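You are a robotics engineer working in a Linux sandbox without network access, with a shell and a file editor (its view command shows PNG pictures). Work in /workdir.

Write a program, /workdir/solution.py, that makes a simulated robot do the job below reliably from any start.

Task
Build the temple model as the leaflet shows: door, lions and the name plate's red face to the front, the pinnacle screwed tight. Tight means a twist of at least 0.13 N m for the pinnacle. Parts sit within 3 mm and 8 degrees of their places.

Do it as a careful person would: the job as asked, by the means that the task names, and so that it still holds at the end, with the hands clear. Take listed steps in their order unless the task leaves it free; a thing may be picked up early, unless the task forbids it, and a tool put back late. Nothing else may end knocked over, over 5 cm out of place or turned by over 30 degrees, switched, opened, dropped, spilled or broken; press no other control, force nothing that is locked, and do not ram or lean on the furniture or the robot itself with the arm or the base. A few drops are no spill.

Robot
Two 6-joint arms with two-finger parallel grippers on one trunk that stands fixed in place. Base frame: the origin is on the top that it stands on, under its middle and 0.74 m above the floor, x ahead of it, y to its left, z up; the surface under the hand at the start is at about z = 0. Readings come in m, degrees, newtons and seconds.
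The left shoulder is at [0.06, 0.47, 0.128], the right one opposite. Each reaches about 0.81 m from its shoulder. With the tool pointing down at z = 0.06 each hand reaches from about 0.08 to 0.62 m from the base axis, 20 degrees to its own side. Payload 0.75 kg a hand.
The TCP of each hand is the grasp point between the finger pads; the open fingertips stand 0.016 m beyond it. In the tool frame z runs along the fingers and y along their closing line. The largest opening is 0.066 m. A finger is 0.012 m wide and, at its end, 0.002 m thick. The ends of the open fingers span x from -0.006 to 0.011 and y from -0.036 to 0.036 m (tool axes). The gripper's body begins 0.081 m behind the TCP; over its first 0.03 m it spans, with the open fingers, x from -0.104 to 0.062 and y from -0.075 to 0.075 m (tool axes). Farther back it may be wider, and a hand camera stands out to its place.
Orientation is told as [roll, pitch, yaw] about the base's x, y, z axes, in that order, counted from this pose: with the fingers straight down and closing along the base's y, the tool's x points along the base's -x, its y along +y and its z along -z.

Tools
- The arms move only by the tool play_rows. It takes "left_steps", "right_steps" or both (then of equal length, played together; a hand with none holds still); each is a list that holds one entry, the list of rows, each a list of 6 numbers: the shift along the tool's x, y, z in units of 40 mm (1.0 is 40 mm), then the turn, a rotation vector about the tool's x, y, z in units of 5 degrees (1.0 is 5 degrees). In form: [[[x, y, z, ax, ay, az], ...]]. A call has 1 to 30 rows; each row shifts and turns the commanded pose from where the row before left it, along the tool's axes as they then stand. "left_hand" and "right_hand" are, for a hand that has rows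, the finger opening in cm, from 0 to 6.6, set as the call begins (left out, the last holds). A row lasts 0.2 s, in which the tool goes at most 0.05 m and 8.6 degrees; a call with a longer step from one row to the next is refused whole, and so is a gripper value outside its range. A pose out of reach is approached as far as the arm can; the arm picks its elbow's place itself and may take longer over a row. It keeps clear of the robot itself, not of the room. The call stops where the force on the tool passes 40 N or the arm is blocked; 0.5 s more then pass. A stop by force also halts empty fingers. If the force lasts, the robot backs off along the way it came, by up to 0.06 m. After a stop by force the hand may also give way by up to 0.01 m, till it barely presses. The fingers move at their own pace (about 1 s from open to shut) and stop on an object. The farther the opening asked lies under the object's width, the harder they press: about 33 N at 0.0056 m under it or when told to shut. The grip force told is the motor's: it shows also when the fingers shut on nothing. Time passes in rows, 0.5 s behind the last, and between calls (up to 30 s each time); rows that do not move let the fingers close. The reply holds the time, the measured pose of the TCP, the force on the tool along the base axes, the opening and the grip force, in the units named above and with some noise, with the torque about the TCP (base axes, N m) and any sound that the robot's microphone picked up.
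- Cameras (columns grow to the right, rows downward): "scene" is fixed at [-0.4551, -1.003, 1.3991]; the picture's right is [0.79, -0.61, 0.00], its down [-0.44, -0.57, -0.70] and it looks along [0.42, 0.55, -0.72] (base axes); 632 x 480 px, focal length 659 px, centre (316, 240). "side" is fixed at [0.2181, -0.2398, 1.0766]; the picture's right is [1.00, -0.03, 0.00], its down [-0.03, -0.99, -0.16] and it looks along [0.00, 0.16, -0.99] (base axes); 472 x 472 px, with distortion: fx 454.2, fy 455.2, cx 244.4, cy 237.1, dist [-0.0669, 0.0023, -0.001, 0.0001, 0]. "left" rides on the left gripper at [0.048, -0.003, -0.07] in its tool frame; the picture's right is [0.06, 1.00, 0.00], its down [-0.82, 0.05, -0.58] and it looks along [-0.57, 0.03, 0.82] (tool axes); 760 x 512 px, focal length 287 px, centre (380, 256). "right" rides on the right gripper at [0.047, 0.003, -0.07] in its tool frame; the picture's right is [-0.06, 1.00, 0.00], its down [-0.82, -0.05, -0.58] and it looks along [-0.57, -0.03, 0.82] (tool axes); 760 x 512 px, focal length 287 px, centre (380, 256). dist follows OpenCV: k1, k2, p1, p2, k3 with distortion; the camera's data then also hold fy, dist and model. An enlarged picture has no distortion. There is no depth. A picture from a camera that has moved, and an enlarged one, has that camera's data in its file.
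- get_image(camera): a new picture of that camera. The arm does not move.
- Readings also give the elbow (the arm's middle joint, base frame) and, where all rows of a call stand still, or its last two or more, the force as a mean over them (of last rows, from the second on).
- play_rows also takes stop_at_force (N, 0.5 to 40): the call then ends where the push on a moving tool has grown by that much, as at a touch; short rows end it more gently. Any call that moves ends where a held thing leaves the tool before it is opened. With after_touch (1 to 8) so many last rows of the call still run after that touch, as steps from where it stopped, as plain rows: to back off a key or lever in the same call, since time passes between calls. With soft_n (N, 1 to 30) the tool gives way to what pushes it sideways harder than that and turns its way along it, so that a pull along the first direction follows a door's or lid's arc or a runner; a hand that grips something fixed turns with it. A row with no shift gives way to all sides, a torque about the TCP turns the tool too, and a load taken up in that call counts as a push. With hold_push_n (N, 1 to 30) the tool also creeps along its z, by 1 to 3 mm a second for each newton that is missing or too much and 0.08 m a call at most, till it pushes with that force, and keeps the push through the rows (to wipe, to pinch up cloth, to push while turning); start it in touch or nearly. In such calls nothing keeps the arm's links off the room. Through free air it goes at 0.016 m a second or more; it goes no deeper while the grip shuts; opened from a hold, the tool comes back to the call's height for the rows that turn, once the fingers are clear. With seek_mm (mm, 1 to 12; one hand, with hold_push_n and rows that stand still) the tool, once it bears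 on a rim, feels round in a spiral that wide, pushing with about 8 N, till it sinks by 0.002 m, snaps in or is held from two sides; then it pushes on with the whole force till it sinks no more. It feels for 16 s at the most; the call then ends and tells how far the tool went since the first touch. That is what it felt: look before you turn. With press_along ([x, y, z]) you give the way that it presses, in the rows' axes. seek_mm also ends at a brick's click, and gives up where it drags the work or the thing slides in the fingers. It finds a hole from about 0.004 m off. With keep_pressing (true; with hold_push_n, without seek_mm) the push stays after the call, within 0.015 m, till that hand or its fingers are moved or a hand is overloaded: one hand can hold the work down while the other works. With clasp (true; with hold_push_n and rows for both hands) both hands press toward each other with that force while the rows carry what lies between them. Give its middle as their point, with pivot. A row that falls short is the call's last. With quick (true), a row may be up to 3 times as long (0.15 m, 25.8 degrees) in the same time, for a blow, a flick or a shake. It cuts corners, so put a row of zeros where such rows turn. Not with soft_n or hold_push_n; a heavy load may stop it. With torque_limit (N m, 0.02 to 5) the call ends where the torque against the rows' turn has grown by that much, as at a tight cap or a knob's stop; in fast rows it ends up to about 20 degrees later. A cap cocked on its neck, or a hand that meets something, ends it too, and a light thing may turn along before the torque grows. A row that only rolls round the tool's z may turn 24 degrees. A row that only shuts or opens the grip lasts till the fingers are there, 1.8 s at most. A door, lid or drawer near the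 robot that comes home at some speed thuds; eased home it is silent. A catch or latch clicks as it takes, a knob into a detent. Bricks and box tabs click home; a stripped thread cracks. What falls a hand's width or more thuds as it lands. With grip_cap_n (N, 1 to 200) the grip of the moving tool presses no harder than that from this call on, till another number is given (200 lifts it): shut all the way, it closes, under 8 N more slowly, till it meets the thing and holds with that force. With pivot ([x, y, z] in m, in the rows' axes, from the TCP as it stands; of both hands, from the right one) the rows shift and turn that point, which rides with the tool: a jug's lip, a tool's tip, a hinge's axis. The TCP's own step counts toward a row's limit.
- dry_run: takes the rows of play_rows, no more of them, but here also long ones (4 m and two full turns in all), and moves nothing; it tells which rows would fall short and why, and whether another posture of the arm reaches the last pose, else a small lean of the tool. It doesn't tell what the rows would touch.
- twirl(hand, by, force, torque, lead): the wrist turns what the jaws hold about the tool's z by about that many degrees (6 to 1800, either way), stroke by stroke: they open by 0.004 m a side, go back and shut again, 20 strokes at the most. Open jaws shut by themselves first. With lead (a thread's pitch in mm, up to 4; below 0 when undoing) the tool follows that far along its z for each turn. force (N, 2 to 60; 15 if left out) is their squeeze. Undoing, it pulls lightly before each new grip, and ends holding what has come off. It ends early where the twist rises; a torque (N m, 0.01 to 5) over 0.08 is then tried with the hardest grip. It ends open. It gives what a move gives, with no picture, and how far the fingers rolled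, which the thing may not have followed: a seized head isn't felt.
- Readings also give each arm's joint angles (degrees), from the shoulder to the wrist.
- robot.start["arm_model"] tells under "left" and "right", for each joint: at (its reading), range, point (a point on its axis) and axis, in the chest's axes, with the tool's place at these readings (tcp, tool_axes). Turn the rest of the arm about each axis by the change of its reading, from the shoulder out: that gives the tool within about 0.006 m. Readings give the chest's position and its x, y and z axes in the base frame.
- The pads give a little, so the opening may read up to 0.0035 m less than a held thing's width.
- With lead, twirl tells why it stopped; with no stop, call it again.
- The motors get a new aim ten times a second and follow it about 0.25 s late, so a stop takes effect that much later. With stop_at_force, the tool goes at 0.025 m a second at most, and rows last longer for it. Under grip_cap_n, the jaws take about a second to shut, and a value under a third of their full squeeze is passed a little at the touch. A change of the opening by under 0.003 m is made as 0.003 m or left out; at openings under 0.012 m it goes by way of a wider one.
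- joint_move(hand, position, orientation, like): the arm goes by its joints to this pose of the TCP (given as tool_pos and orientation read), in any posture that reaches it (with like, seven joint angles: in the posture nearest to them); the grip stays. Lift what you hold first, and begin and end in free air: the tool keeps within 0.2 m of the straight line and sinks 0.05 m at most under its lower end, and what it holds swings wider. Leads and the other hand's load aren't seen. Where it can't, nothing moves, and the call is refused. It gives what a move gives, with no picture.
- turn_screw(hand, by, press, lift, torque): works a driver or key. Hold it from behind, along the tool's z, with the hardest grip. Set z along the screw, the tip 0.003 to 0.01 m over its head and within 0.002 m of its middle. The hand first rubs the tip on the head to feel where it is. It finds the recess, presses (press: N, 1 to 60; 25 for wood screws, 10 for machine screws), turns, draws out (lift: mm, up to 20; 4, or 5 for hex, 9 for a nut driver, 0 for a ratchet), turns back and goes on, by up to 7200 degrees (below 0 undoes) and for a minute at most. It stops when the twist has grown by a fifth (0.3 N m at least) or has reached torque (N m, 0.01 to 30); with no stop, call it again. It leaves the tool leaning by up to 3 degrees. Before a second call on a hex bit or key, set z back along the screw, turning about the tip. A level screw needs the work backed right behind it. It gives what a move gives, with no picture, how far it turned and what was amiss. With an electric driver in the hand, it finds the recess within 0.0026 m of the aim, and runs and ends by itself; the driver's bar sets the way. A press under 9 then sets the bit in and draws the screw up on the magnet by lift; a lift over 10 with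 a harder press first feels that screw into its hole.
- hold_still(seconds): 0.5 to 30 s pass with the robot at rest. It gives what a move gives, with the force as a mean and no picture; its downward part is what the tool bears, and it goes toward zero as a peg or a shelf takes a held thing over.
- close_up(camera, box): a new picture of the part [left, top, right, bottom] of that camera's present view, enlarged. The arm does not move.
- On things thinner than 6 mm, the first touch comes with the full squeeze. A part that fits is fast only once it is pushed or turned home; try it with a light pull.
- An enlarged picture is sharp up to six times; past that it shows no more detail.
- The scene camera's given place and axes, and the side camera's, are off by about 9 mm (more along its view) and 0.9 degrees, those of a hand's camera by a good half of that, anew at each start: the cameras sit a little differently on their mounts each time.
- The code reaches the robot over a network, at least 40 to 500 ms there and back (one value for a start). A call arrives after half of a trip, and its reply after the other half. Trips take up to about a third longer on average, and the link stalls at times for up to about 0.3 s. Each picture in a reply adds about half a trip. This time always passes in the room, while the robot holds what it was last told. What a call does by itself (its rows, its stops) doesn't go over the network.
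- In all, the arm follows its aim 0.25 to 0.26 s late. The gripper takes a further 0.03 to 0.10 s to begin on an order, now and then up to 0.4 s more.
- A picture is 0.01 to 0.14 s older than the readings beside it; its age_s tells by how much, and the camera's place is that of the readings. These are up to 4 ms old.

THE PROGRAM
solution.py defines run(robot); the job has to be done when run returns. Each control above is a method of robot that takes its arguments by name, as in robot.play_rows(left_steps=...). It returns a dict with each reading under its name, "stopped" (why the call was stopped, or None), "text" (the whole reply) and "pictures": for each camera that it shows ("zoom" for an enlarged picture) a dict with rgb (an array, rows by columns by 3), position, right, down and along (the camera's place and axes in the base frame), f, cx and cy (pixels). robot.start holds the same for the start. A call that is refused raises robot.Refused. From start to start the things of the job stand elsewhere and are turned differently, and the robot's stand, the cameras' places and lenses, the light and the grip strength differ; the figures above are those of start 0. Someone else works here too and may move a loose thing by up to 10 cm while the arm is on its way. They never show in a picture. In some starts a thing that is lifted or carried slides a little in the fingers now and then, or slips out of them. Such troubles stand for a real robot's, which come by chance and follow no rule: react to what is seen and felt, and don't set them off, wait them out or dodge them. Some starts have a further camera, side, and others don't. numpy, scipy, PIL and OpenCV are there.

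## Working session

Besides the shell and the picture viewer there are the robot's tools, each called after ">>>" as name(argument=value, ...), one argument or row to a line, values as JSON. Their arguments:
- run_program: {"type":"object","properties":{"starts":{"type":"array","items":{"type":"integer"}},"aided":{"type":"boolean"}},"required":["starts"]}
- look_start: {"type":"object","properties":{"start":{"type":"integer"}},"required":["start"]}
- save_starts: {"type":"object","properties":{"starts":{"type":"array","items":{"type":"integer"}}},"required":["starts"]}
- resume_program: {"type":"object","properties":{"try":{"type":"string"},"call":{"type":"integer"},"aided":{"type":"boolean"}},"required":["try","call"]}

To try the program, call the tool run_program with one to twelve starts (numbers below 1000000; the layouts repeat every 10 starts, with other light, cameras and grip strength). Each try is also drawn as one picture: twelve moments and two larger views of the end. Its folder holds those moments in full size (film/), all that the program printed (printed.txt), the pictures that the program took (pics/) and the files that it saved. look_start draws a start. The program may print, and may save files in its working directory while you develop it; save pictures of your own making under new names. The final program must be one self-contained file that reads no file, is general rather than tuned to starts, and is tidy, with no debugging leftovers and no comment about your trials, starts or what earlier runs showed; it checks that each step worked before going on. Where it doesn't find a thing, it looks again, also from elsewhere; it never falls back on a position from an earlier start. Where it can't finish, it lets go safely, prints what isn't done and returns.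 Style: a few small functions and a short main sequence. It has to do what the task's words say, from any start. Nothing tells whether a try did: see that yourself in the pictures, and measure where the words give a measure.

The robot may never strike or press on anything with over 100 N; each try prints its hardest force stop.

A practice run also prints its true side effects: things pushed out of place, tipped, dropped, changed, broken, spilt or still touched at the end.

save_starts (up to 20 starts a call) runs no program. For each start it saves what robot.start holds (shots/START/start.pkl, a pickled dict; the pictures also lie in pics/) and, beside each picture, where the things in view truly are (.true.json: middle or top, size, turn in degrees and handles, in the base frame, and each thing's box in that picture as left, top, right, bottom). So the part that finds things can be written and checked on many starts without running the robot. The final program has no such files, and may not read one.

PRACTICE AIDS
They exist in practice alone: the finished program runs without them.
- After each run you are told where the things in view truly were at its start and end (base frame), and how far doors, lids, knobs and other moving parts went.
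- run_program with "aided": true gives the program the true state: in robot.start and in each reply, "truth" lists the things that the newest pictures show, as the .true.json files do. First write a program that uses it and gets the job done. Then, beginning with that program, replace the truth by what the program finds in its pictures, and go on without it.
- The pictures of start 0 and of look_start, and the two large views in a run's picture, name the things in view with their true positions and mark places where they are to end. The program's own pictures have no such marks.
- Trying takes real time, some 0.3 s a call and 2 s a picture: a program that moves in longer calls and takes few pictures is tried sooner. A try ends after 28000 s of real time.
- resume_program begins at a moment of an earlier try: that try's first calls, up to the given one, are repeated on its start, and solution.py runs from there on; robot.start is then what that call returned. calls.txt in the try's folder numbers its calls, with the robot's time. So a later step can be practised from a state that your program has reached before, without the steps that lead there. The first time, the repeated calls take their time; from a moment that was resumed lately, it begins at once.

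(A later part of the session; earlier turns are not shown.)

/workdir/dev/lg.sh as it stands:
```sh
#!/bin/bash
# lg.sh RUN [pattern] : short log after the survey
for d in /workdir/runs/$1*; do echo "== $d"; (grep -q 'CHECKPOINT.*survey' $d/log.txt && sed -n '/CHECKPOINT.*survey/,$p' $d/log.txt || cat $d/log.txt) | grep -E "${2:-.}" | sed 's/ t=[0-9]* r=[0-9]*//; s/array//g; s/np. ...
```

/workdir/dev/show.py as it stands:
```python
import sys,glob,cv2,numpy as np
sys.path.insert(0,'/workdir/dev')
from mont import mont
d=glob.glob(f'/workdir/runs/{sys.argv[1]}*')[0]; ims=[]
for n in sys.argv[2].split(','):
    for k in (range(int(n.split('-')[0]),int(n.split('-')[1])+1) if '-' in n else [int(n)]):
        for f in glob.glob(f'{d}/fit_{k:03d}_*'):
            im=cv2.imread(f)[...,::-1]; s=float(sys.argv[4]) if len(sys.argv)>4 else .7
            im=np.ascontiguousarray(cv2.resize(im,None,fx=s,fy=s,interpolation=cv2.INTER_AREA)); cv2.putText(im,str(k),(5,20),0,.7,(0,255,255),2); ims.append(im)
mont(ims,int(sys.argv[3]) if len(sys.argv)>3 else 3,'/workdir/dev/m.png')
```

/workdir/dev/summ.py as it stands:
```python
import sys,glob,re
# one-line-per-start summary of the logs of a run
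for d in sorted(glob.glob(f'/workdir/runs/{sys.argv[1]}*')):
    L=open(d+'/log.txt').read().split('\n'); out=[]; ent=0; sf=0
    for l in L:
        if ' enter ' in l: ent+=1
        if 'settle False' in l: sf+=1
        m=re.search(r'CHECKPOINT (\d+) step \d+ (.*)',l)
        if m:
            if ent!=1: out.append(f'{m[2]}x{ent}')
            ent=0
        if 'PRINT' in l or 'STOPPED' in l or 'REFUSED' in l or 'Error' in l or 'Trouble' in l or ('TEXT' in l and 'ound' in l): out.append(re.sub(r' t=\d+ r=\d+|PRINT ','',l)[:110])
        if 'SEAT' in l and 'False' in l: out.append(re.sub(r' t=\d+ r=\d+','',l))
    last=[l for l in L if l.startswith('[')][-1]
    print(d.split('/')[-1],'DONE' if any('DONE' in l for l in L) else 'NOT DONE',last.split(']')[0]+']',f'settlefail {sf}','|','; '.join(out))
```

>>> run_program(
  starts=[140,141,142,143,145,147,149,150],
  aided=true,
)

```text
start 140: the program ran to its end; ended at 1562 s after 956 calls; force stops 0; side effects: none; picture: runs/035_start140/film.png
truly, at the start (base frame, m): stair middle [0.176, 0.106, 0.025], turned -74.0 degrees; guardian lion middle [0.292, 0.137, 0.025], turned -24.0 degrees; guardian lion middle [0.174, 0.184, 0.025], turned -53.0 degrees; little stupa middle [0.524, 0.204, 0.025], turned -70.0 degrees; little stupa middle [0.075, 0.014, 0.025], turned 23.0 degrees; name plate middle [0.468, 0.092, 0.02], turned -97.0 degrees; ground storey middle [0.381, 0.11, 0.041], turned -17.0 degrees; large roof middle [0.182, -0.268, 0.015], turned -105.0 degrees; middle storey middle [0.304, 0.198, 0.03], turned -52.0 degrees; middle roof middle [0.403, -0.248, 0.013], turned -85.0 degrees; top storey middle [0.109, -0.064, 0.032], turned 96.0 degrees; small roof middle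 [0.365, -0.427, 0.013], turned 147.0 degrees; lotus ring middle [0.442, -0.16, 0.004], turned 136.0 degrees; pinnacle middle [0.264, -0.385, 0.02], turned -120.0 degrees; temple base middle [0.278, -0.05, 0.033], turned -90.0 degrees; slotted block middle [0.468, 0.092, 0.007], turned -97.0 degrees
truly, at the end (base frame, m): stair middle [0.249, -0.051, 0.037], turned -90.0 degrees; guardian lion middle [0.214, -0.012, 0.037], turned -90.0 degrees; guardian lion middle [0.215, -0.09, 0.037], turned -90.0 degrees; little stupa middle [0.214, -0.134, 0.037], turned -180.0 degrees; little stupa middle [0.214, 0.032, 0.037], turned 90.0 degrees; name plate middle [0.178, -0.05, 0.024], turned -90.0 degrees; ground storey middle [0.315, -0.05, 0.095], turned -93.0 degrees; large roof middle [0.316, -0.05, 0.111], turned 177.0 degrees; middle storey middle [0.315, -0.05, 0.155], turned -180.0 degrees; middle roof middle [0.315, -0.051, 0.16], turned 179.0 degrees; top storey middle [0.315, -0.051, 0.205], turned 2.0 degrees; small roof middle [0.316, -0.051, 0.207], turned -180.0 degrees; lotus ring middle [0.316, -0.051, 0.224], turned 149.0 degrees; pinnacle middle [0.315, -0.051, 0.248], turned -76.0 degrees; hand bell middle [0.61, -0.62, 0.068], turned -125.0 degrees; timber offcut middle [0.61, 0.53, 0.018], turned -55.0 degrees

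start 141: the program ran to its end; ended at 2105 s after 1128 calls; force stops 0; side effects: none; picture: runs/035_start141/film.png
truly, at the start (base frame, m): stair middle [0.326, 0.087, 0.025], turned -86.0 degrees; guardian lion middle [0.151, 0.063, 0.025], turned -149.0 degrees; guardian lion middle [0.256, 0.079, 0.025], turned -114.0 degrees; little stupa middle [0.479, 0.178, 0.025], turned -60.0 degrees; little stupa middle [0.491, 0.004, 0.025], turned -11.0 degrees; name plate middle [0.396, 0.136, 0.02], turned -107.0 degrees; ground storey middle [0.144, -0.125, 0.041], turned -5.0 degrees; large roof middle [0.254, -0.353, 0.015], turned 176.0 degrees; middle storey middle [0.403, 0.26, 0.03], turned 112.0 degrees; middle roof middle [0.391, -0.355, 0.013], turned -88.0 degrees; top storey middle [0.413, 0.048, 0.032], turned -62.0 degrees; small roof middle [0.553, -0.526, 0.013], turned 123.0 degrees; lotus ring middle [0.354, -0.47, 0.004], turned 103.0 degrees; pinnacle middle [0.303, -0.506, 0.009], turned 116.0 degrees; slotted block middle [0.396, 0.136, 0.007], turned -107.0 degrees; temple base middle [0.328, -0.15, 0.033], turned -90.0 degrees
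truly, at the end (base frame, m): stair middle [0.299, -0.149, 0.037], turned -90.0 degrees; guardian lion middle [0.264, -0.188, 0.037], turned -90.0 degrees; guardian lion middle [0.265, -0.11, 0.037], turned -90.0 degrees; little stupa middle [0.264, -0.233, 0.037], turned 0.0 degrees; little stupa middle [0.265, -0.067, 0.037], turned -90.0 degrees; name plate middle [0.228, -0.15, 0.024], turned -90.0 degrees; ground storey middle [0.365, -0.15, 0.095], turned -93.0 degrees; large roof middle [0.366, -0.15, 0.111], turned 87.0 degrees; middle storey middle [0.366, -0.15, 0.155], turned 87.0 degrees; middle roof middle [0.366, -0.15, 0.16], turned -95.0 degrees; top storey middle [0.366, -0.15, 0.205], turned -90.0 degrees; small roof middle [0.365, -0.15, 0.207], turned 90.0 degrees; lotus ring middle [0.366, -0.15, 0.224], turned 88.0 degrees; pinnacle middle [0.366, -0.15, 0.248], turned 66.0 degrees; timber offcut middle [0.66, 0.43, 0.018], turned -55.0 degrees
the ground storey is not where it was

start 142: the program ran to its end; ended at 2020 s after 1020 calls; force stops 0; side effects: none; picture: runs/035_start142/film.png
truly, at the start (base frame, m): stair middle [0.368, 0.041, 0.025], turned -83.0 degrees; guardian lion middle [0.171, 0.042, 0.025], turned -90.0 degrees; guardian lion middle [0.256, 0.142, 0.025], turned -122.0 degrees; little stupa middle [0.453, 0.117, 0.025], turned 179.0 degrees; little stupa middle [0.614, 0.089, 0.025], turned 4.0 degrees; name plate middle [0.519, 0.08, 0.02], turned -66.0 degrees; ground storey middle [0.061, -0.1, 0.041], turned -81.0 degrees; large roof middle [0.272, -0.354, 0.015], turned -88.0 degrees; middle storey middle [0.343, 0.196, 0.03], turned -107.0 degrees; middle roof middle [0.442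, -0.325, 0.013], turned -91.0 degrees; top storey middle [0.061, 0.097, 0.032], turned -26.0 degrees; small roof middle [0.441, -0.46, 0.013], turned -45.0 degrees; lotus ring middle [0.088, -0.212, 0.004], turned 40.0 degrees; pinnacle middle [0.332, -0.512, 0.008], turned 55.0 degrees; temple base middle [0.328, -0.15, 0.033], turned -90.0 degrees; timber offcut middle [0.66, 0.43, 0.018], turned -55.0 degrees
truly, at the end (base frame, m): stair middle [0.299, -0.151, 0.037], turned -90.0 degrees; guardian lion middle [0.264, -0.11, 0.037], turned -90.0 degrees; guardian lion middle [0.264, -0.189, 0.037], turned -90.0 degrees; little stupa middle [0.264, -0.067, 0.037], turned -90.0 degrees; little stupa middle [0.263, -0.233, 0.037], turned 90.0 degrees; name plate middle [0.228, -0.15, 0.024], turned -90.0 degrees; ground storey middle [0.365, -0.15, 0.095], turned -93.0 degrees; large roof middle [0.365, -0.15, 0.111], turned -94.0 degrees; middle storey middle [0.365, -0.15, 0.155], turned 179.0 degrees; middle roof middle [0.365, -0.15, 0.16], turned -92.0 degrees; top storey middle [0.365, -0.15, 0.205], turned -88.0 degrees; small roof middle [0.365, -0.151, 0.207], turned -90.0 degrees; lotus ring middle [0.364, -0.151, 0.224], turned 30.0 degrees; pinnacle middle [0.365, -0.15, 0.248], turned -172.0 degrees; timber offcut middle [0.66, 0.43, 0.018], turned -55.0 degrees

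start 143: the program ran to its end; ended at 2045 s after 1140 calls; force stops 0; side effects: none; picture: runs/035_start143/film.png
truly, at the start (base frame, m): stair middle [0.126, -0.061, 0.025], turned -69.0 degrees; guardian lion middle [0.142, 0.003, 0.025], turned 26.0 degrees; guardian lion middle [0.221, 0.185, 0.025], turned 166.0 degrees; little stupa middle [0.534, 0.113, 0.025], turned -129.0 degrees; little stupa middle [0.504, 0.243, 0.025], turned -139.0 degrees; name plate middle [0.596, -0.007, 0.02], turned -77.0 degrees; ground storey middle [0.337, 0.035, 0.041], turned -95.0 degrees; large roof middle [0.28, -0.368, 0.015], turned -88.0 degrees; middle storey middle [0.237, 0.099, 0.03], turned -99.0 degrees; middle roof middle [0.442, -0.349, 0.013], turned -150.0 degrees; top storey middle [0.404, 0.085, 0.032], turned 112.0 degrees; small roof middle [0.462, -0.542, 0.013], turned -161.0 degrees; lotus ring middle [0.198, -0.461, 0.004], turned 92.0 degrees; pinnacle middle [0.126, -0.342, 0.02], turned -92.0 degrees; leaflet middle [0.64, -0.285, 0.133], turned -92.0 degrees; temple base middle [0.328, -0.15, 0.033], turned -90.0 degrees
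truly, at the end (base frame, m): stair middle [0.299, -0.15, 0.037], turned -90.0 degrees; guardian lion middle [0.264, -0.11, 0.037], turned -90.0 degrees; guardian lion middle [0.264, -0.188, 0.037], turned -90.0 degrees; little stupa middle [0.265, -0.067, 0.037], turned 180.0 degrees; little stupa middle [0.264, -0.233, 0.037], turned -90.0 degrees; name plate middle [0.228, -0.149, 0.024], turned -90.0 degrees; ground storey middle [0.365, -0.15, 0.095], turned -90.0 degrees; large roof middle [0.365, -0.15, 0.111], turned -91.0 degrees; middle storey middle [0.365, -0.15, 0.155], turned -177.0 degrees; middle roof middle [0.365, -0.15, 0.16], turned -179.0 degrees; top storey middle [0.365, -0.15, 0.205], turned 95.0 degrees; small roof middle [0.365, -0.15, 0.207], turned 180.0 degrees; lotus ring middle [0.365, -0.149, 0.224], turned -61.0 degrees; pinnacle middle [0.365, -0.15, 0.248], turned -3.0 degrees; timber offcut middle [0.66, 0.43, 0.018], turned -55.0 degrees
the stair slipped out of the fingers
the stair slipped out of the fingers

start 145: the program ran to its end; ended at 2338 s after 1320 calls; force stops 0; side effects: none; picture: runs/035_start145/film.png
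truly, at the start (base frame, m): stair middle [0.139, -0.007, 0.025], turned -93.0 degrees; guardian lion middle [0.138, 0.105, 0.025], turned -85.0 degrees; guardian lion middle [0.331, 0.23, 0.025], turned 57.0 degrees; little stupa middle [0.153, -0.093, 0.025], turned 138.0 degrees; little stupa middle [0.253, 0.152, 0.025], turned 111.0 degrees; name plate middle [0.483, 0.122, 0.02], turned -73.0 degrees; ground storey middle [0.472, 0.238, 0.041], turned 139.0 degrees; large roof middle [0.28, -0.251, 0.015], turned -92.0 degrees; middle storey middle [0.408, 0.141, 0.03], turned 29.0 degrees; middle roof middle [0.425, -0.26, 0.013], turned -75.0 degrees; top storey middle [0.255, 0.247, 0.032], turned -140.0 degrees; small roof middle [0.143, -0.242, 0.013], turned -80.0 degrees; lotus ring middle [0.446, -0.441, 0.004], turned 106.0 degrees; pinnacle middle [0.146, -0.372, 0.02], turned -93.0 degrees; temple base middle [0.328, -0.05, 0.033], turned -90.0 degrees; slotted block middle [0.483, 0.122, 0.007], turned -73.0 degrees
truly, at the end (base frame, m): stair middle [0.299, -0.05, 0.037], turned -89.0 degrees; guardian lion middle [0.265, -0.011, 0.037], turned -90.0 degrees; guardian lion middle [0.264, -0.089, 0.037], turned -90.0 degrees; little stupa middle [0.265, -0.133, 0.037], turned -179.0 degrees; little stupa middle [0.265, 0.033, 0.037], turned 180.0 degrees; name plate middle [0.229, -0.051, 0.024], turned -90.0 degrees; ground storey middle [0.366, -0.05, 0.095], turned -89.0 degrees; large roof middle [0.366, -0.05, 0.111], turned 90.0 degrees; middle storey middle [0.366, -0.05, 0.155], turned 94.0 degrees; middle roof middle [0.366, -0.05, 0.16], turned -176.0 degrees; top storey middle [0.366, -0.05, 0.205], turned 7.0 degrees; small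 roof middle [0.366, -0.05, 0.207], turned -180.0 degrees; lotus ring middle [0.365, -0.05, 0.224], turned 60.0 degrees; pinnacle middle [0.366, -0.05, 0.248], turned 17.0 degrees; timber offcut middle [0.66, 0.53, 0.018], turned -55.0 degrees; hand bell middle [0.66, -0.62, 0.068], turned -125.0 degrees
the ground storey has slid in the fingers
the pinnacle has slid in the fingers

start 147: the program ran to its end; ended at 6740 s after 3239 calls; force stops 0; side effects: none; picture: runs/035_start147/film.png
truly, at the start (base frame, m): stair middle [0.257, 0.095, 0.025], turned -92.0 degrees; guardian lion middle [0.135, 0.075, 0.025], turned -103.0 degrees; guardian lion middle [0.347, 0.123, 0.025], turned -27.0 degrees; little stupa middle [0.416, 0.134, 0.025], turned 113.0 degrees; little stupa middle [0.298, 0.165, 0.025], turned 174.0 degrees; name plate middle [0.524, 0.178, 0.02], turned -94.0 degrees; ground storey middle [0.65, 0.172, 0.041], turned -15.0 degrees; large roof middle [0.05, -0.191, 0.015], turned 20.0 degrees; middle storey middle [0.06, 0.143, 0.03], turned -18.0 degrees; middle roof middle [0.271, -0.263, 0.013], turned 54.0 degrees; top storey middle [0.424, 0.257, 0.032], turned -108.0 degrees; small roof middle [0.404, -0.433, 0.013], turned 29.0 degrees; lotus ring middle [0.221, -0.431, 0.004], turned 125.0 degrees; pinnacle middle [0.274, -0.417, 0.02], turned -102.0 degrees; temple base middle [0.329, -0.05, 0.033], turned -90.0 degrees; slotted block middle [0.524, 0.178, 0.007], turned -94.0 degrees
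truly, at the end (base frame, m): stair middle [0.299, -0.051, 0.037], turned -90.0 degrees; guardian lion middle [0.264, -0.011, 0.037], turned -90.0 degrees; guardian lion middle [0.264, -0.089, 0.037], turned -90.0 degrees; little stupa middle [0.264, -0.134, 0.037], turned 0.0 degrees; little stupa middle [0.264, 0.033, 0.037], turned -180.0 degrees; name plate middle [0.228, -0.05, 0.024], turned -90.0 degrees; ground storey middle [0.365, -0.05, 0.095], turned -90.0 degrees; large roof middle [0.366, -0.051, 0.111], turned -90.0 degrees; middle storey middle [0.366, -0.051, 0.155], turned -90.0 degrees; middle roof middle [0.366, -0.051, 0.16], turned 0.0 degrees; top storey middle [0.366, -0.05, 0.205], turned -89.0 degrees; small roof middle [0.366, -0.051, 0.207], turned -179.0 degrees; lotus ring middle [0.366, -0.05, 0.224], turned -19.0 degrees; pinnacle middle [0.467, -0.062, 0.008], turned -12.0 degrees; timber offcut middle [0.66, 0.53, 0.018], turned -55.0 degrees; hand bell middle [0.663, -0.643, 0.068], turned -118.0 degrees
the pinnacle is not where it was
the pinnacle can't be taken where it seems to be
the pinnacle is nowhere to be seen
the pinnacle is nowhere to be seen
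the pinnacle is nowhere to be seen
the pinnacle can't be taken where it seems to be
the pinnacle is nowhere to be seen
the pinnacle is nowhere to be seen
the pinnacle is nowhere to be seen
the pinnacle is nowhere to be seen
the pinnacle is nowhere to be seen
the pinnacle is nowhere to be seen
the pinnacle is nowhere to be seen
the pinnacle is nowhere to be seen
the pinnacle is nowhere to be seen
the pinnacle is nowhere to be seen
the pinnacle is nowhere to be seen
the pinnacle can't be taken where it seems to be
the pinnacle is nowhere to be seen

start 149: the program ran to its end; ended at 2198 s after 1095 calls; force stops 0; side effects: none; picture: runs/035_start149/film.png
truly, at the start (base frame, m): stair middle [0.279, 0.114, 0.025], turned -77.0 degrees; guardian lion middle [0.278, 0.171, 0.025], turned -51.0 degrees; guardian lion middle [0.164, 0.234, 0.025], turned -110.0 degrees; little stupa middle [0.396, 0.166, 0.025], turned -45.0 degrees; little stupa middle [0.49, 0.079, 0.025], turned -26.0 degrees; name plate middle [0.505, 0.168, 0.02], turned -100.0 degrees; ground storey middle [0.404, 0.236, 0.041], turned 159.0 degrees; large roof middle [0.272, -0.257, 0.015], turned -96.0 degrees; middle storey middle [0.126, 0.039, 0.03], turned 100.0 degrees; middle roof middle [0.432, -0.282, 0.013], turned -126.0 degrees; top storey middle [0.144, 0.157, 0.032], turned -144.0 degrees; small roof middle [0.342, -0.422, 0.013], turned -31.0 degrees; lotus ring middle [0.125, -0.336, 0.004], turned -61.0 degrees; pinnacle middle [0.232, -0.382, 0.008], turned -152.0 degrees; temple base middle [0.328, -0.05, 0.033], turned -90.0 degrees; slotted block middle [0.505, 0.168, 0.007], turned -100.0 degrees
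truly, at the end (base frame, m): stair middle [0.299, -0.05, 0.037], turned -90.0 degrees; guardian lion middle [0.265, -0.011, 0.037], turned -90.0 degrees; guardian lion middle [0.264, -0.089, 0.037], turned -90.0 degrees; little stupa middle [0.264, 0.033, 0.037], turned 180.0 degrees; little stupa middle [0.265, -0.133, 0.037], turned 0.0 degrees; name plate middle [0.228, -0.051, 0.024], turned -90.0 degrees; ground storey middle [0.365, -0.05, 0.095], turned -93.0 degrees; large roof middle [0.365, -0.049, 0.111], turned 87.0 degrees; middle storey middle [0.365, -0.05, 0.155], turned -91.0 degrees; middle roof middle [0.365, -0.05, 0.16], turned 176.0 degrees; top storey middle [0.365, -0.05, 0.205], turned -179.0 degrees; small roof middle [0.365, -0.05, 0.207], turned 90.0 degrees; lotus ring middle [0.366, -0.05, 0.224], turned 81.0 degrees; pinnacle middle [0.365, -0.05, 0.248], turned -116.0 degrees; timber offcut middle [0.66, 0.53, 0.018], turned -55.0 degrees; hand bell middle [0.66, -0.62, 0.068], turned -125.0 degrees
the ground storey is not where it was

start 150: the program ran to its end; ended at 1737 s after 974 calls; force stops 0; side effects: none; picture: runs/035_start150/film.png
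truly, at the start (base frame, m): stair middle [0.176, 0.106, 0.025], turned -74.0 degrees; guardian lion middle [0.292, 0.137, 0.025], turned -24.0 degrees; guardian lion middle [0.174, 0.184, 0.025], turned -53.0 degrees; little stupa middle [0.524, 0.204, 0.025], turned -70.0 degrees; little stupa middle [0.075, 0.014, 0.025], turned 23.0 degrees; name plate middle [0.468, 0.092, 0.02], turned -97.0 degrees; ground storey middle [0.381, 0.11, 0.041], turned -17.0 degrees; large roof middle [0.182, -0.268, 0.015], turned -105.0 degrees; middle storey middle [0.304, 0.198, 0.03], turned -52.0 degrees; middle roof middle [0.403, -0.248, 0.013], turned -85.0 degrees; top storey middle [0.109, -0.064, 0.032], turned 96.0 degrees; small roof middle [0.365, -0.427, 0.013], turned 147.0 degrees; lotus ring middle [0.442, -0.16, 0.004], turned 136.0 degrees; pinnacle middle [0.264, -0.385, 0.02], turned -120.0 degrees; temple base middle [0.278, -0.05, 0.033], turned -90.0 degrees; slotted block middle [0.468, 0.092, 0.007], turned -97.0 degrees
truly, at the end (base frame, m): stair middle [0.248, -0.052, 0.037], turned -90.0 degrees; guardian lion middle [0.214, -0.012, 0.037], turned -91.0 degrees; guardian lion middle [0.214, -0.09, 0.037], turned -90.0 degrees; little stupa middle [0.214, -0.134, 0.037], turned -179.0 degrees; little stupa middle [0.214, 0.031, 0.037], turned 91.0 degrees; name plate middle [0.178, -0.051, 0.024], turned -90.0 degrees; ground storey middle [0.315, -0.052, 0.095], turned -92.0 degrees; large roof middle [0.315, -0.051, 0.111], turned 177.0 degrees; middle storey middle [0.315, -0.052, 0.155], turned 92.0 degrees; middle roof middle [0.315, -0.051, 0.16], turned 179.0 degrees; top storey middle [0.315, -0.052, 0.205], turned 5.0 degrees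; small roof middle [0.315, -0.052, 0.207], turned -90.0 degrees; lotus ring middle [0.315, -0.051, 0.224], turned 128.0 degrees; pinnacle middle [0.315, -0.052, 0.248], turned -64.0 degrees; hand bell middle [0.61, -0.62, 0.068], turned -125.0 degrees; timber offcut middle [0.61, 0.53, 0.018], turned -55.0 degrees
```

```bash
cd /workdir/dev; python summ.py 035 | cut -c1-900; ./lg.sh 035 "FORCED|Traceback|REFUSED" 130 | grep -v "True" | head -40
```

```text
035_start140 DONE [956 t=1562 r=1794] settlefail 4 | middle storeyx2
035_start141 DONE [1128 t=2105 r=2302] settlefail 3 | [358] the ground storey is not where it was
035_start142 DONE [1020 t=2020 r=2143] settlefail 2 | 
035_start143 DONE [1140 t=2045 r=2165] settlefail 0 | [115] STOPPED play_rows stopped in row 7 (right hand): the held thing left the tool; the commanded pose is now; [116] the stair slipped out of the fingers; [179] STOPPED play_rows stopped in row 5 (left hand): the held thing left the tool; the commanded pose is now ; [180] the stair slipped out of the fingers
035_start145 DONE [1320 t=2338 r=2768] settlefail 4 | stupax2; [365] the ground storey has slid in the fingers; lotus ringx10; [745] STOPPED play_rows stopped in row 5 (right hand): the held thing left the tool; the commanded pose is now; [749] the pinnacle has slid in the fingers; pinnaclex0
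035_start147 NOT DONE [3239 t=6740 r=6814] settlefail 0 | lionx2; [595] the pinnacle is not where it was; [669] the pinnacle can't be taken where it seems to be; [825] the pinnacle is nowhere to be seen; [986] the pinnacle is nowhere to be seen; [1151] the pinnacle is nowhere to be seen; [1267] SEAT name plate False [('name ', [0.228, -0.05, 0.024], -90.0, 0)]; [1267] the pinnacle can't be taken where it seems to be; [1422] the pinnacle is nowhere to be seen; [1579] the pinnacle is nowhere to be seen; [1752] the pinnacle is nowhere to be seen; [1914] the pinnacle is nowhere to be seen; [2064] the pinnacle is nowhere to be seen; [2225] the pinnacle is nowhere to be seen; [2390] the pinnacle is nowhere to be seen; [2553] the pinnacle is nowhere to be seen; [2705] the pinnacle is nowhere to be seen; [2871] the pinnacle is nowhere to be seen; [3020] the pinnacle is nowhere to be seen; [3071]
035_start149 DONE [1095 t=2198 r=2336] settlefail 1 | [336] the ground storey is not where it was
035_start150 DONE [974 t=1737 r=1941] settlefail 1 | stupax2; middle storeyx3
== /workdir/runs/035_start140
== /workdir/runs/035_start141
== /workdir/runs/035_start142
== /workdir/runs/035_start143
== /workdir/runs/035_start145
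== /workdir/runs/035_start147
[3236] Traceback (most recent call last):
== /workdir/runs/035_start149
== /workdir/runs/035_start150
```

```bash
cd /workdir/dev; sed -n '/step 12 /,$p' ../runs/035_start147/log.txt | sed 's/ t=[0-9]* r=[0-9]*//; s/array//g; s/np.float64//g; s/  */ /g' | cut -c1-220 | head -120
```

```text
[555] CHECKPOINT 555 step 12 lotus ring
[555] PLAN pinnacle [ 277. -419. 0.] right lean 17 (17, ([369., -52., 230.])) rock 0 [0. 0. 8.] True
[557] go right 2 [363. -55. 274.]
[558] fit 159 measure small_roof right m=0.64 [-0.24 -0.28 -0.7 -0.27 -0.14 0.15]
[558] fit 160 measure small_roof right m=0.62 s=0.74 [-2.16 -1.43 8.19 -1.38 -0.82 -0.21]
[558] measure small_roof [ 4.46 2.99 8.19 -1.38 -0.82 -0.21]
[558] MOVED small roof [373.4 -49.24 194.53] 179.9765708445274
[561] go right 3 [ 308. -422. 96.]
[562] fit 161 measure pinnacle right m=0.71 [-0.76 -0.03 -0.25 0.24 -0.43 -0.03]
[562] measure pinnacle [-0.76 -0.03 -0.25 0.24 -0.43 -0.03]
[565] settle True 1 [-0.47 0.56 0.19 -0.07 -0.27 -0.15]
[566] grip 0 -> 22.4 27.1
[567] fit 162 look_at_load pinnacle right m=0.77 s=0.86 [-0.47 -0.22 0.01 0.13 0.45 -0.04]
[567] fit 163 look_at_load pinnacle right m=0.56 [ 0.93 -0.19 0.15 0.84 -0.41 0. ]
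[567] LOAD pinnacle [-0.47 -0.22 0.01 0.13 0.45 -0.04]
[571] go right 3 [367. -54. 280.]
[572] fit 164 look_at_load pinnacle right m=0.80 s=0.85 [ 0.14 0.08 0.11 0.17 -0.29 -0.01]
[572] fit 165 look_at_load pinnacle right m=0.39 [-0.53 -0.52 0.06 -0.58 1.25 0.01]
[572] LOAD pinnacle [ 0.14 0.08 0.11 0.17 -0.29 -0.01]
[573] fit 166 measure small_roof right m=0.38 [-0.15 -0.62 0.89 -0.05 -0.14 0.63]
[573] fit 167 measure small_roof right m=0.65 s=0.73 [ 1.52 2.63 -4.11 -0.67 0.76 0.52]
[573] measure small_roof [ 3.73 2.63 -4.11 -0.67 0.76 0.52]
[573] MOVED small roof [377.89 -46.47 195.7 ] -179.81548299303842
[582] settle True 8 [-0.04 -0.22 1.53 -0.4 0.04 -0.14]
[583] enter [ 1.82 -0.01 -3.78] F [8.0, 11.4, 5.5]
[584] down [ 2.16 -0.48 0.85 0.7 -0.63 -0.06] [8.4, 11.8, 13.2]
[586] TEXT heard: thud
[586] grip 32.8 -> 32.599999999999994 0.1
[588] fit 168 measure pinnacle right m=0.20 [ 0.03 -0. -0.09 0.4 0.1 -0.02]
[588] fit 169 measure pinnacle right m=0.35 s=0.43 [-4.71 -1.91 -2.2 -0.67 4.06 -1.32]
[588] measure pinnacle None
[589] fit 170 measure base right m=0.69 [ 0.28 0.06 -0.28 0.05 0.32 0.03]
[589] measure base [ 0.28 0.06 -0.28 0.05 0.32 0.03]
[591] go right 2 [306. -36. 291.]
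[594] go right 2 [376. -94. 304.]
[595] hunt inspect pinnacle 3 0.43 [394.5 -34.6 188.2] 87 149
[595] INSPECT 171 pinnacle False m=0.00 [394.5 -34.6 188.2] 87 149 truth [('pinna', [0.467, -0.062, 0.008], -12.0, 106)]
[595] PRINT the pinnacle is not where it was
[596] grip 33 -> 33.0 0.0
[598] go right 2 [ 339. -164. 161.]
[599] fit 172 measure base right m=0.65 [ 0.32 0.55 -0.09 0.04 -0.17 0.01]
[599] fit 173 measure base right m=0.65 s=0.84 [ 0.32 0.55 -0.09 0.04 -0.17 0.01]
[599] measure base [ 0.32 0.55 -0.09 0.04 -0.17 0.01]
[601] go right 2 [ 184. -136. 286.]
[605] go right 2 [213. -23. 242.]
[610] go right 3 [ 429. -154. 287.]
[614] go right 2 [ 288. -275. 251.]
[618] go right 2 [ 300. -540. 257.]
[620] go left 4 [455. 231. 229.]
[624] go left 2 [271. 99. 298.]
[629] go left 3 [195. 158. 240.]
[631] hunt look_for pinnacle 14 0.76 [327.4 -72.1 216.4] 156 139
[633] go left 2 [276. -1. 263.]
[636] go left 2 [340. -8. 283.]
[637] hunt inspect pinnacle 2 0.67 [313.5 -84.3 113.5] -90 116
[637] INSPECT 174 pinnacle False m=0.52 [313.4 -84.3 113.4] -88 117 truth [('pinna', [0.467, -0.062, 0.008], -12.0, 106)]
[637] hunt look_for pinnacle 14 1.07 [470.3 -63.9 7.7] 32 108
[637] hunt inspect pinnacle 0 -0.40 [454. -90.8 22.3] -120 15
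[637] INSPECT 175 pinnacle False m=0.00 [454. -90.8 22.3] -120 15 truth [('pinna', [0.467, -0.062, 0.008], -12.0, 106)]
[637] hunt look_for pinnacle 14 0.54 [462.4 -45.2 16.2] 84 65
[637] hunt look_for pinnacle 14 0.52 [457.6 -53.7 9.3] -168 119
[637] hunt look_for pinnacle 14 0.73 [394.6 -61.6 220.7] -87 131
[639] go left 2 [405. 10. 285.]
[642] go left 2 [329. -35. 272.]
[643] hunt inspect pinnacle 2 0.75 [387.1 -73.9 182.8] 67 105
[643] INSPECT 176 pinnacle True m=0.60 [387.1 -73.9 182.6] 67 107 truth [('pinna', [0.467, -0.062, 0.008], -12.0, 106)]
[643] LOOKED_FOR pinnacle [377. -47. 252.] found [387. -93. 188.] 92 107 truth [('pinna', [0.467, -0.062, 0.008], -12.0, 106)]
[645] go left 2 [318. -31. 262.]
[646] fit 177 measure lotus_ring left m=0.68 [ 0.39 -0.05 0.69 0.34 0.19 -0.02]
[646] measure lotus_ring [ 0.39 -0.05 0.69 0.34 0.19 -0.02]
[646] is_at True [ 0.41 -0.08 0.69] [0.01 0.39] 
[646] SEAT lotus ring True [('lotus', [0.366, -0.05, 0.224], -19.0, 0)]
[648] go left 2 [234. 23. 107.]
[649] fit 178 measure stupa left m=0.70 [-0.2 -0.47 1.33 0.74 -0.23 -0.22]
[649] measure stupa [-0.2 -0.47 1.33 0.74 -0.23 -0.22]
[649] is_at True [-0.3 -0.79 1.33] [-0.74 0.23] 
[649] SEAT stupa True [('littl', [0.264, -0.134, 0.037], 0.0, 0), ('littl', [0.264, 0.033, 0.037], -180.0, 0)]
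[651] go left 2 [ 225. -101. 119.]
[652] fit 179 measure stupa left m=0.72 [-0.24 -0.11 1.63 -0.14 -0.28 0.11]
[652] measure stupa [-0.24 -0.11 1.63 -0.14 -0.28 0.11]
[652] is_at True [-0.36 -0.05 1.63] [-0.13 -0.28] 
[652] SEAT stupa True [('littl', [0.264, -0.134, 0.037], 0.0, 0), ('littl', [0.264, 0.033, 0.037], -180.0, 0)]
[654] go left 2 [228. -67. 101.]
[655] fit 180 measure lion left m=0.69 [ 0.33 -0.58 0.47 0.04 -0.54 0.04]
[655] measure lion [ 0.33 -0.58 0.47 0.04 -0.54 0.04]
[655] is_at True [ 0.09 -0.6 0.47] [-0.54 -0.04] 
[655] SEAT lion True [('guard', [0.264, -0.011, 0.037], -90.0, 0), ('guard', [0.264, -0.089, 0.037], -90.0, 0)]
[657] go left 2 [221. -11. 123.]
[658] fit 181 measure lion left m=0.67 [-0.02 -0.61 0.85 -0.05 -0.56 -0.37]
[658] measure lion [-0.02 -0.61 0.85 -0.05 -0.56 -0.37]
[658] is_at True [-0.27 -0.58 0.85] [-0.56 0.05] 
[658] SEAT lion True [('guard', [0.264, -0.011, 0.037], -90.0, 0), ('guard', [0.264, -0.089, 0.037], -90.0, 0)]
[660] go left 2 [185. -35. 143.]
[662] fit 182 measure base left m=0.65 [-0.36 -0.14 -0.29 -0.3 -0.12 -0.08]
[662] fit 183 measure base left m=0.62 s=0.75 [ 2. 0.14 -1.16 0.07 0.48 0.13]
[662] measure base [-0.5 0.14 -1.16 0.07 0.48 0.13]
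[664] go left 2 [189. 17. 94.]
[668] go left 3 [238. 36. 114.]
[669] hunt inspect name plate 3 1.18 [232. -51.9 22.1] 0 2
[669] INSPECT 184 name plate True m=0.71 [231.8 -52.5 22.9] 0 2 truth [('name ', [0.228, -0.05, 0.024], -90.0, 0)]
[669] is_at True [ 0.61 -0.62 -1.05] [-1.58 0. ] [ 0.2 -0.62 28.95]
[669] SEAT name plate True [('name ', [0.228, -0.05, 0.024], -90.0, 0)]
[669] REVIEWED 26
[669] CHECKPOINT 669 recovered
[669] PRINT the pinnacle can't be taken where it seems to be
[671] go left 2 [324. 74. 142.]
[672] fit 185 measure base left m=0.62 [-0.34 -1.24 -0.09 0.05 0.25 -0.08]
[672] fit 186 measure base left m=0.62 s=0.72 [-0.34 -1.24 -0.09 0.05 0.25 -0.08]
[672] measure base [-0.34 -1.24 -0.09 0.05 0.25 -0.08]
[675] go left 3 [357. 202. 267.]
[679] go left 2 [244. 21. 301.]
[683] go left 2 [300. 539. 262.]
[685] go right 4 [ 311. -219. 278.]
[689] go right 2 [ 361. -270. 212.]
[693] go right 2 [ 347. -297. 271.]
[698] go right 3 [ 160. -172. 287.]
[700] hunt look_for pinnacle 12 0.78 [451.1 -54.3 4.3] -167 111
[700] hunt inspect pinnacle 0 -0.40 [432.6 -79.8 108.2] 126 104
[700] INSPECT 187 pinnacle False m=0.00 [432.6 -79.8 108.2] 126 104 truth [('pinna', [0.467, -0.062, 0.008], -12.0, 106)]
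[700] hunt look_for pinnacle 12 0.79 [470.3 -63.7 6.9] -75 107
```

```bash
cd /workdir/dev; python show.py 035_start147 159,160,166,167 2 0.8; cat src/i_work.py src/f_scene.py
```

```text
# ---------------------------------------------------------------- moving about and looking

PARKED = {'left': pose((300, 540, 260), DOWN), 'right': pose((300, -540, 260), DOWN)}


def go(scene, arm, goal, alone=True):
    """Takes the arm to a posture; the other arm, if it is empty, first gets out of the way."""
    if alone and not scene.other(arm).load:
        park(scene, scene.other(arm))
    for _ in range(3):
        arm.sync()
        path = plan_route(scene, arm, goal)
        if path is None:
            raise Trouble('no free way for the %s arm' % arm.hand)
        if arm.follow(path):
            return
    raise Trouble('the %s arm is held up on its way' % arm.hand)


def park(scene, arm):
    if norm(gap(PARKED[arm.hand], arm.tool())[:3]) > 80:
        go(scene, arm, arm.solve(PARKED[arm.hand]), alone=False)


def visible_share(scene, arm, q, body):
    eye, tool = arm.camera(q)[:3, 3], arm.tool(q)
    points = apply(body.T, visible_edges(body.shape, apply(inv(body.T), eye), body.shape.reach / 6)[0])
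    return 1 - hidden(eye, points, scene.around(body) + [Body(shape, tool @ T) for shape, T in arm.riders()]).mean()


def by_nearness(scene, point):
    return sorted(scene.arms, key=lambda arm: norm(point - arm.chain.shoulder) + norm(point - arm.tool()[:3, 3]))


def face(scene, arm, body, distance, liking=None, lowest=35):
    """Takes the arm where its camera sees the body well; liking gives each posture and eye a further cost."""
    q, eyes = viewpoints(arm, body.middle, distance, lowest, 2000)
    cost = arm.chain.strain(q) / 2 + norm((q - arm.q) * (1.5, 1.5, 1.5, 1, 1, 0.7), axis=1) + (liking(q, eyes) if liking else 0)
    cloud = scene.obstacles(arms=[other for other in scene.arms if other.load and other is not arm])
    for share, k in itertools.product((0.65, 0.35), cost.argsort()[:150]):
        if clearance(arm, q[k], arm.width, cloud) > 35 and visible_share(scene, arm, q[k], body) > share:
            go(scene, arm, q[k])
            return True
    return False


def measure(scene, view, body, radius, turn):
    """The body as the picture has it, up to so many mm and degrees from where it is thought to be; None if it isn't there."""
    screens, covariance = scene.around(body), doubt(2, 2, lever=body.T[:3, 3] - body.middle)
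    seen = Body(body.shape, body.T, body.kind)
    if refit([view], seen, screens, covariance, 0) > 0.66:
        return seen
    slack = np.clip(body.shape.reach / 25, 1.2, 2.5)
    poses = turns_of(body.T, range(-turn, turn + 1, 3) if body.kind.turns or not body.upright else [0])
    before = [other for other in screens if norm(view.local(other.middle)) < norm(view.local(body.middle)) and other.placed]
    score, seen.T = search([view], body.shape, poses, grid(radius, slack), slack, before)
    match = refit([view], seen, screens, covariance, 6)
    return seen if match > 0.45 and score + match > 1.1 else None


def learn(scene, view, body, seen):
    scene.sightings.append(Sighting(view, seen, scene.around(body), body))
    scene.adjust()
    view.refresh()


def sight(scene, arm, body, radius, turn=0):
    """Takes a picture of a thing and learns from it, if it is there. If the base has moved, so has all that is on it."""
    view = arm.snap(body.points, min(radius + 4, 16))
    seen = measure(scene, view, body, radius, turn)
    if seen is None:
        return False
    shift = flat(*seen.middle[:2], 0, yaw_of(seen.T @ inv(body.T))) @ pose(-body.middle * (1, 1, 0))
    if norm(apply(shift, body.points) - body.points, axis=1).max() > (1.5 if body is scene.base else 2.5):
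        for thing in [body] + [thing for thing in scene.things if thing.placed and body is scene.base]:
            scene.move(thing, shift @ thing.T, inv(thing.prior) + doubt((3, 3, 0), (0, 0, 2)))
    learn(scene, view, body, seen)
    return True


# ---------------------------------------------------------------- what stands where

ON_TABLE = doubt((4, 4, 0.05), (0.05, 0.05, 10))
ANYHOW = doubt((4, 4, 1), (4, 4, 10))
WALL = 740
UNSEEN = Shape([box((30, 700), 700, (0, 100)), Solid(LEAFLET.shape.points * (1, 1.7, 1) + (600, 0, 0))])


def spheres(a, b, radius):
    points = np.linspace(a, b, int(norm(np.subtract(b, a)) / radius * 2) + 2)
    return np.c_[points, np.full(len(points), radius)]


def dots(T, shape, radius=0):
    return np.c_[apply(T, shape.cloud), np.full(len(shape.cloud), radius)]


def arm_spheres(arm, q):
    points, T = arm.chain.frames(q)[0], arm.tool(q)
    return np.vstack([spheres(points[1], points[2], 60), spheres(points[2], points[4], 60),
                      dots(T, GRIPPER_BODY, 8), dots(T, fingers(round(arm.width)))])


def from_segment(cloud, a, b):
    along = np.clip((cloud[:, :3] - a) @ (b - a) / norm(b - a) ** 2, 0, 1)
    return norm(cloud[:, :3] - a - np.outer(along, b - a), axis=1) - cloud[:, 3]


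class Sighting:
    """A body's pose as one picture has it, in the camera's frame, and how well."""

    def __init__(self, view, body, screens, landmark):
        H, g, _ = edge_terms(view, body, screens, 0.55)
        covariance = inv(H + inv(doubt(10, 10)))
        T, ray = nudged(body.T, covariance @ g), body.middle - view.T[:3, 3]
        blur = 0.12 / min(body.shape.reach, 60)
        covariance += doubt(0.15, 0.06 + blur / DEG, lever=T[:3, 3] - body.middle)
        covariance[:3, :3] += np.outer(ray, ray) * blur ** 2
        self.weight = np.linalg.cholesky(inv(covariance)).T
        self.arm, self.q, self.T, self.landmark = view.arm, view.q, inv(view.T) @ T, landmark

    def terms(self):
        """The weighted miss, and how it changes with the landmark's twist and with the arm's calibration."""
        frame = self.arm.camera(self.q) if self.landmark else self.arm.eye
        seen = frame @ self.T
        if self.landmark:
            return self.weight @ gap(seen, self.landmark.T), self.weight, -self.weight @ self.arm.sensitivity(self.q, seen[:3, 3])
        R = self.arm.tool(self.q)[:3, :3]
        weight, J = self.weight @ carried(R, (0, 0, 0)), np.zeros((6, 24))
        J[:, 12:18] = carried(np.eye(3), -frame[:3, 3])
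        return weight @ gap(seen, np.eye(4)), None, -weight @ J


class Scene:
    """The things on the table, and the sightings from which they and the arms' calibrations are reckoned."""

    def __init__(self, arms):
        self.arms, self.base = arms, None
        self.things, self.sightings, self.lost, self.decoys = [], [], [], []
        self.unseen = [Body(UNSEEN, flat(0, y)) for y in (-350, 350)]

    def add(self, kind, T, covariance=None, views=()):
        if covariance is None and T[2, 2] > 0.995 and abs(T[2, 3]) < 3:
            T = flat(*T[:2, 3], 0, yaw_of(T))
        T = T if T[2, 2] > 0.9 else kind.like_rest(T)
        body = Body(kind.shape, T, kind)
        body.views = list(views)
        self.move(body, T, covariance if covariance is not None else ON_TABLE if T[2, 2] > 0.999999 else ANYHOW)
        self.things.append(body)
        return body

    def move(self, body, T, covariance):
        """A thing that has been moved begins anew as a landmark; its sightings so far stay with a copy."""
        former = copy.copy(body)
        for sighting in self.sightings:
            if sighting.landmark is body:
                sighting.landmark = former
        body.T, body.expected, body.prior = T, T, inv(covariance)

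    def lose(self, body):
        self.things.remove(body)
        self.lost.append((body.kind, body.middle))

    def around(self, body):
        return [other for other in self.things if other is not body]

    def adjust(self, rounds=2):
        """Least squares over the calibrations and the landmarks, with little weight on stray sightings."""
        marks = list(dict.fromkeys(s.landmark for s in self.sightings if s.landmark))
        span = {arm: np.arange(24) + 24 * k for k, arm in enumerate(self.arms)}
        span.update({mark: np.arange(6) + 48 + 6 * k for k, mark in enumerate(marks)})
        for _ in range(rounds):
            H = block_diag(*[np.diag(Arm.SPREAD ** -2)] * 2, *[mark.prior for mark in marks])
            g = H @ np.concatenate([-arm.errors for arm in self.arms] + [gap(mark.expected, mark.T) for mark in marks])
            for sighting in self.sightings:
                miss, by_mark, by_arm = sighting.terms()
                at, J = span[sighting.arm], by_arm
                if sighting.landmark:
                    at, J = np.r_[at, span[sighting.landmark]], np.c_[J, by_mark]
                sighting.miss = norm(miss)
                trust = 1 / np.sqrt(1 + miss @ miss / 16)
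                H[np.ix_(at, at)] += trust * J.T @ J
                g[at] += trust * J.T @ miss
            step = np.linalg.solve(H, g)
            for arm in self.arms:
                arm.errors = arm.errors + step[span[arm]]
            for mark in marks:
                mark.T = nudged(mark.T, step[span[mark]])

    def other(self, arm):
        return self.arms[arm is self.arms[0]]

    def obstacles(self, without=(), arms=()):
        """Spheres (x, y, z, radius) on the robot's stands, on the things, and on these arms."""
        fixed = [spheres((0, 0, 20), (0, 0, 40), 52), spheres((0, 0, 60), (-150, 0, 560), 40)]
        for foot in (arm.chain.shoulder * (1, 1, 0) for arm in self.arms):
            fixed += [spheres(foot, foot + 130 * UP, 72), spheres(foot, foot - (130, 0, 0), 75)]
            fixed += [spheres(foot + 70 * way, foot + 99 * way, 12) for way in (rot(UP * k * DEG)[0] for k in range(0, 360, 10))]
        things = [dots(body.T, body.shape) for body in self.things + self.unseen if body not in without]
        return np.vstack(fixed + things + [arm_spheres(arm, arm.q) for arm in arms])


def clearance(arm, q, width, cloud, load=None, enough=40, floor=True):
    """How far the arm stays from the table, the wall and the obstacles. Only the fingers and the load may come close."""
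    points, _, T = arm.chain.frames(arm.true_angles(q))
    T = arm.stand @ T
    high = cloud[cloud[:, 2] + cloud[:, 3] > min(points[2, 2], points[4, 2]) - 55 - enough]
    least = min(enough, from_segment(high, points[2], points[4]).min(initial=np.inf) - 55)
    local = (cloud[:, :3] - T[:3, 3]) @ T[:3, :3]
    solids = [(s, 0) for s in fingers(round(width)).solids] + [(s, 6) for s in GRIPPER_BODY.solids] + [(load, 0)] * bool(load)
    close = norm(local - (0, 0, -80), axis=1) - cloud[:, 3] < 200 + enough
    local, radii = local[close], cloud[close, 3]
    for solid, berth in solids:
        corners = apply(T, solid.points)
        near = norm(local - solid.middle, axis=1) - radii < solid.reach + enough
        gaps = -solid.depth(local[near]) - radii[near]
        least = min(least, min(corners[:, 2].min() if floor else np.inf, WALL - corners[:, 0].max(), gaps.min(initial=np.inf)) - berth)
    return least
```

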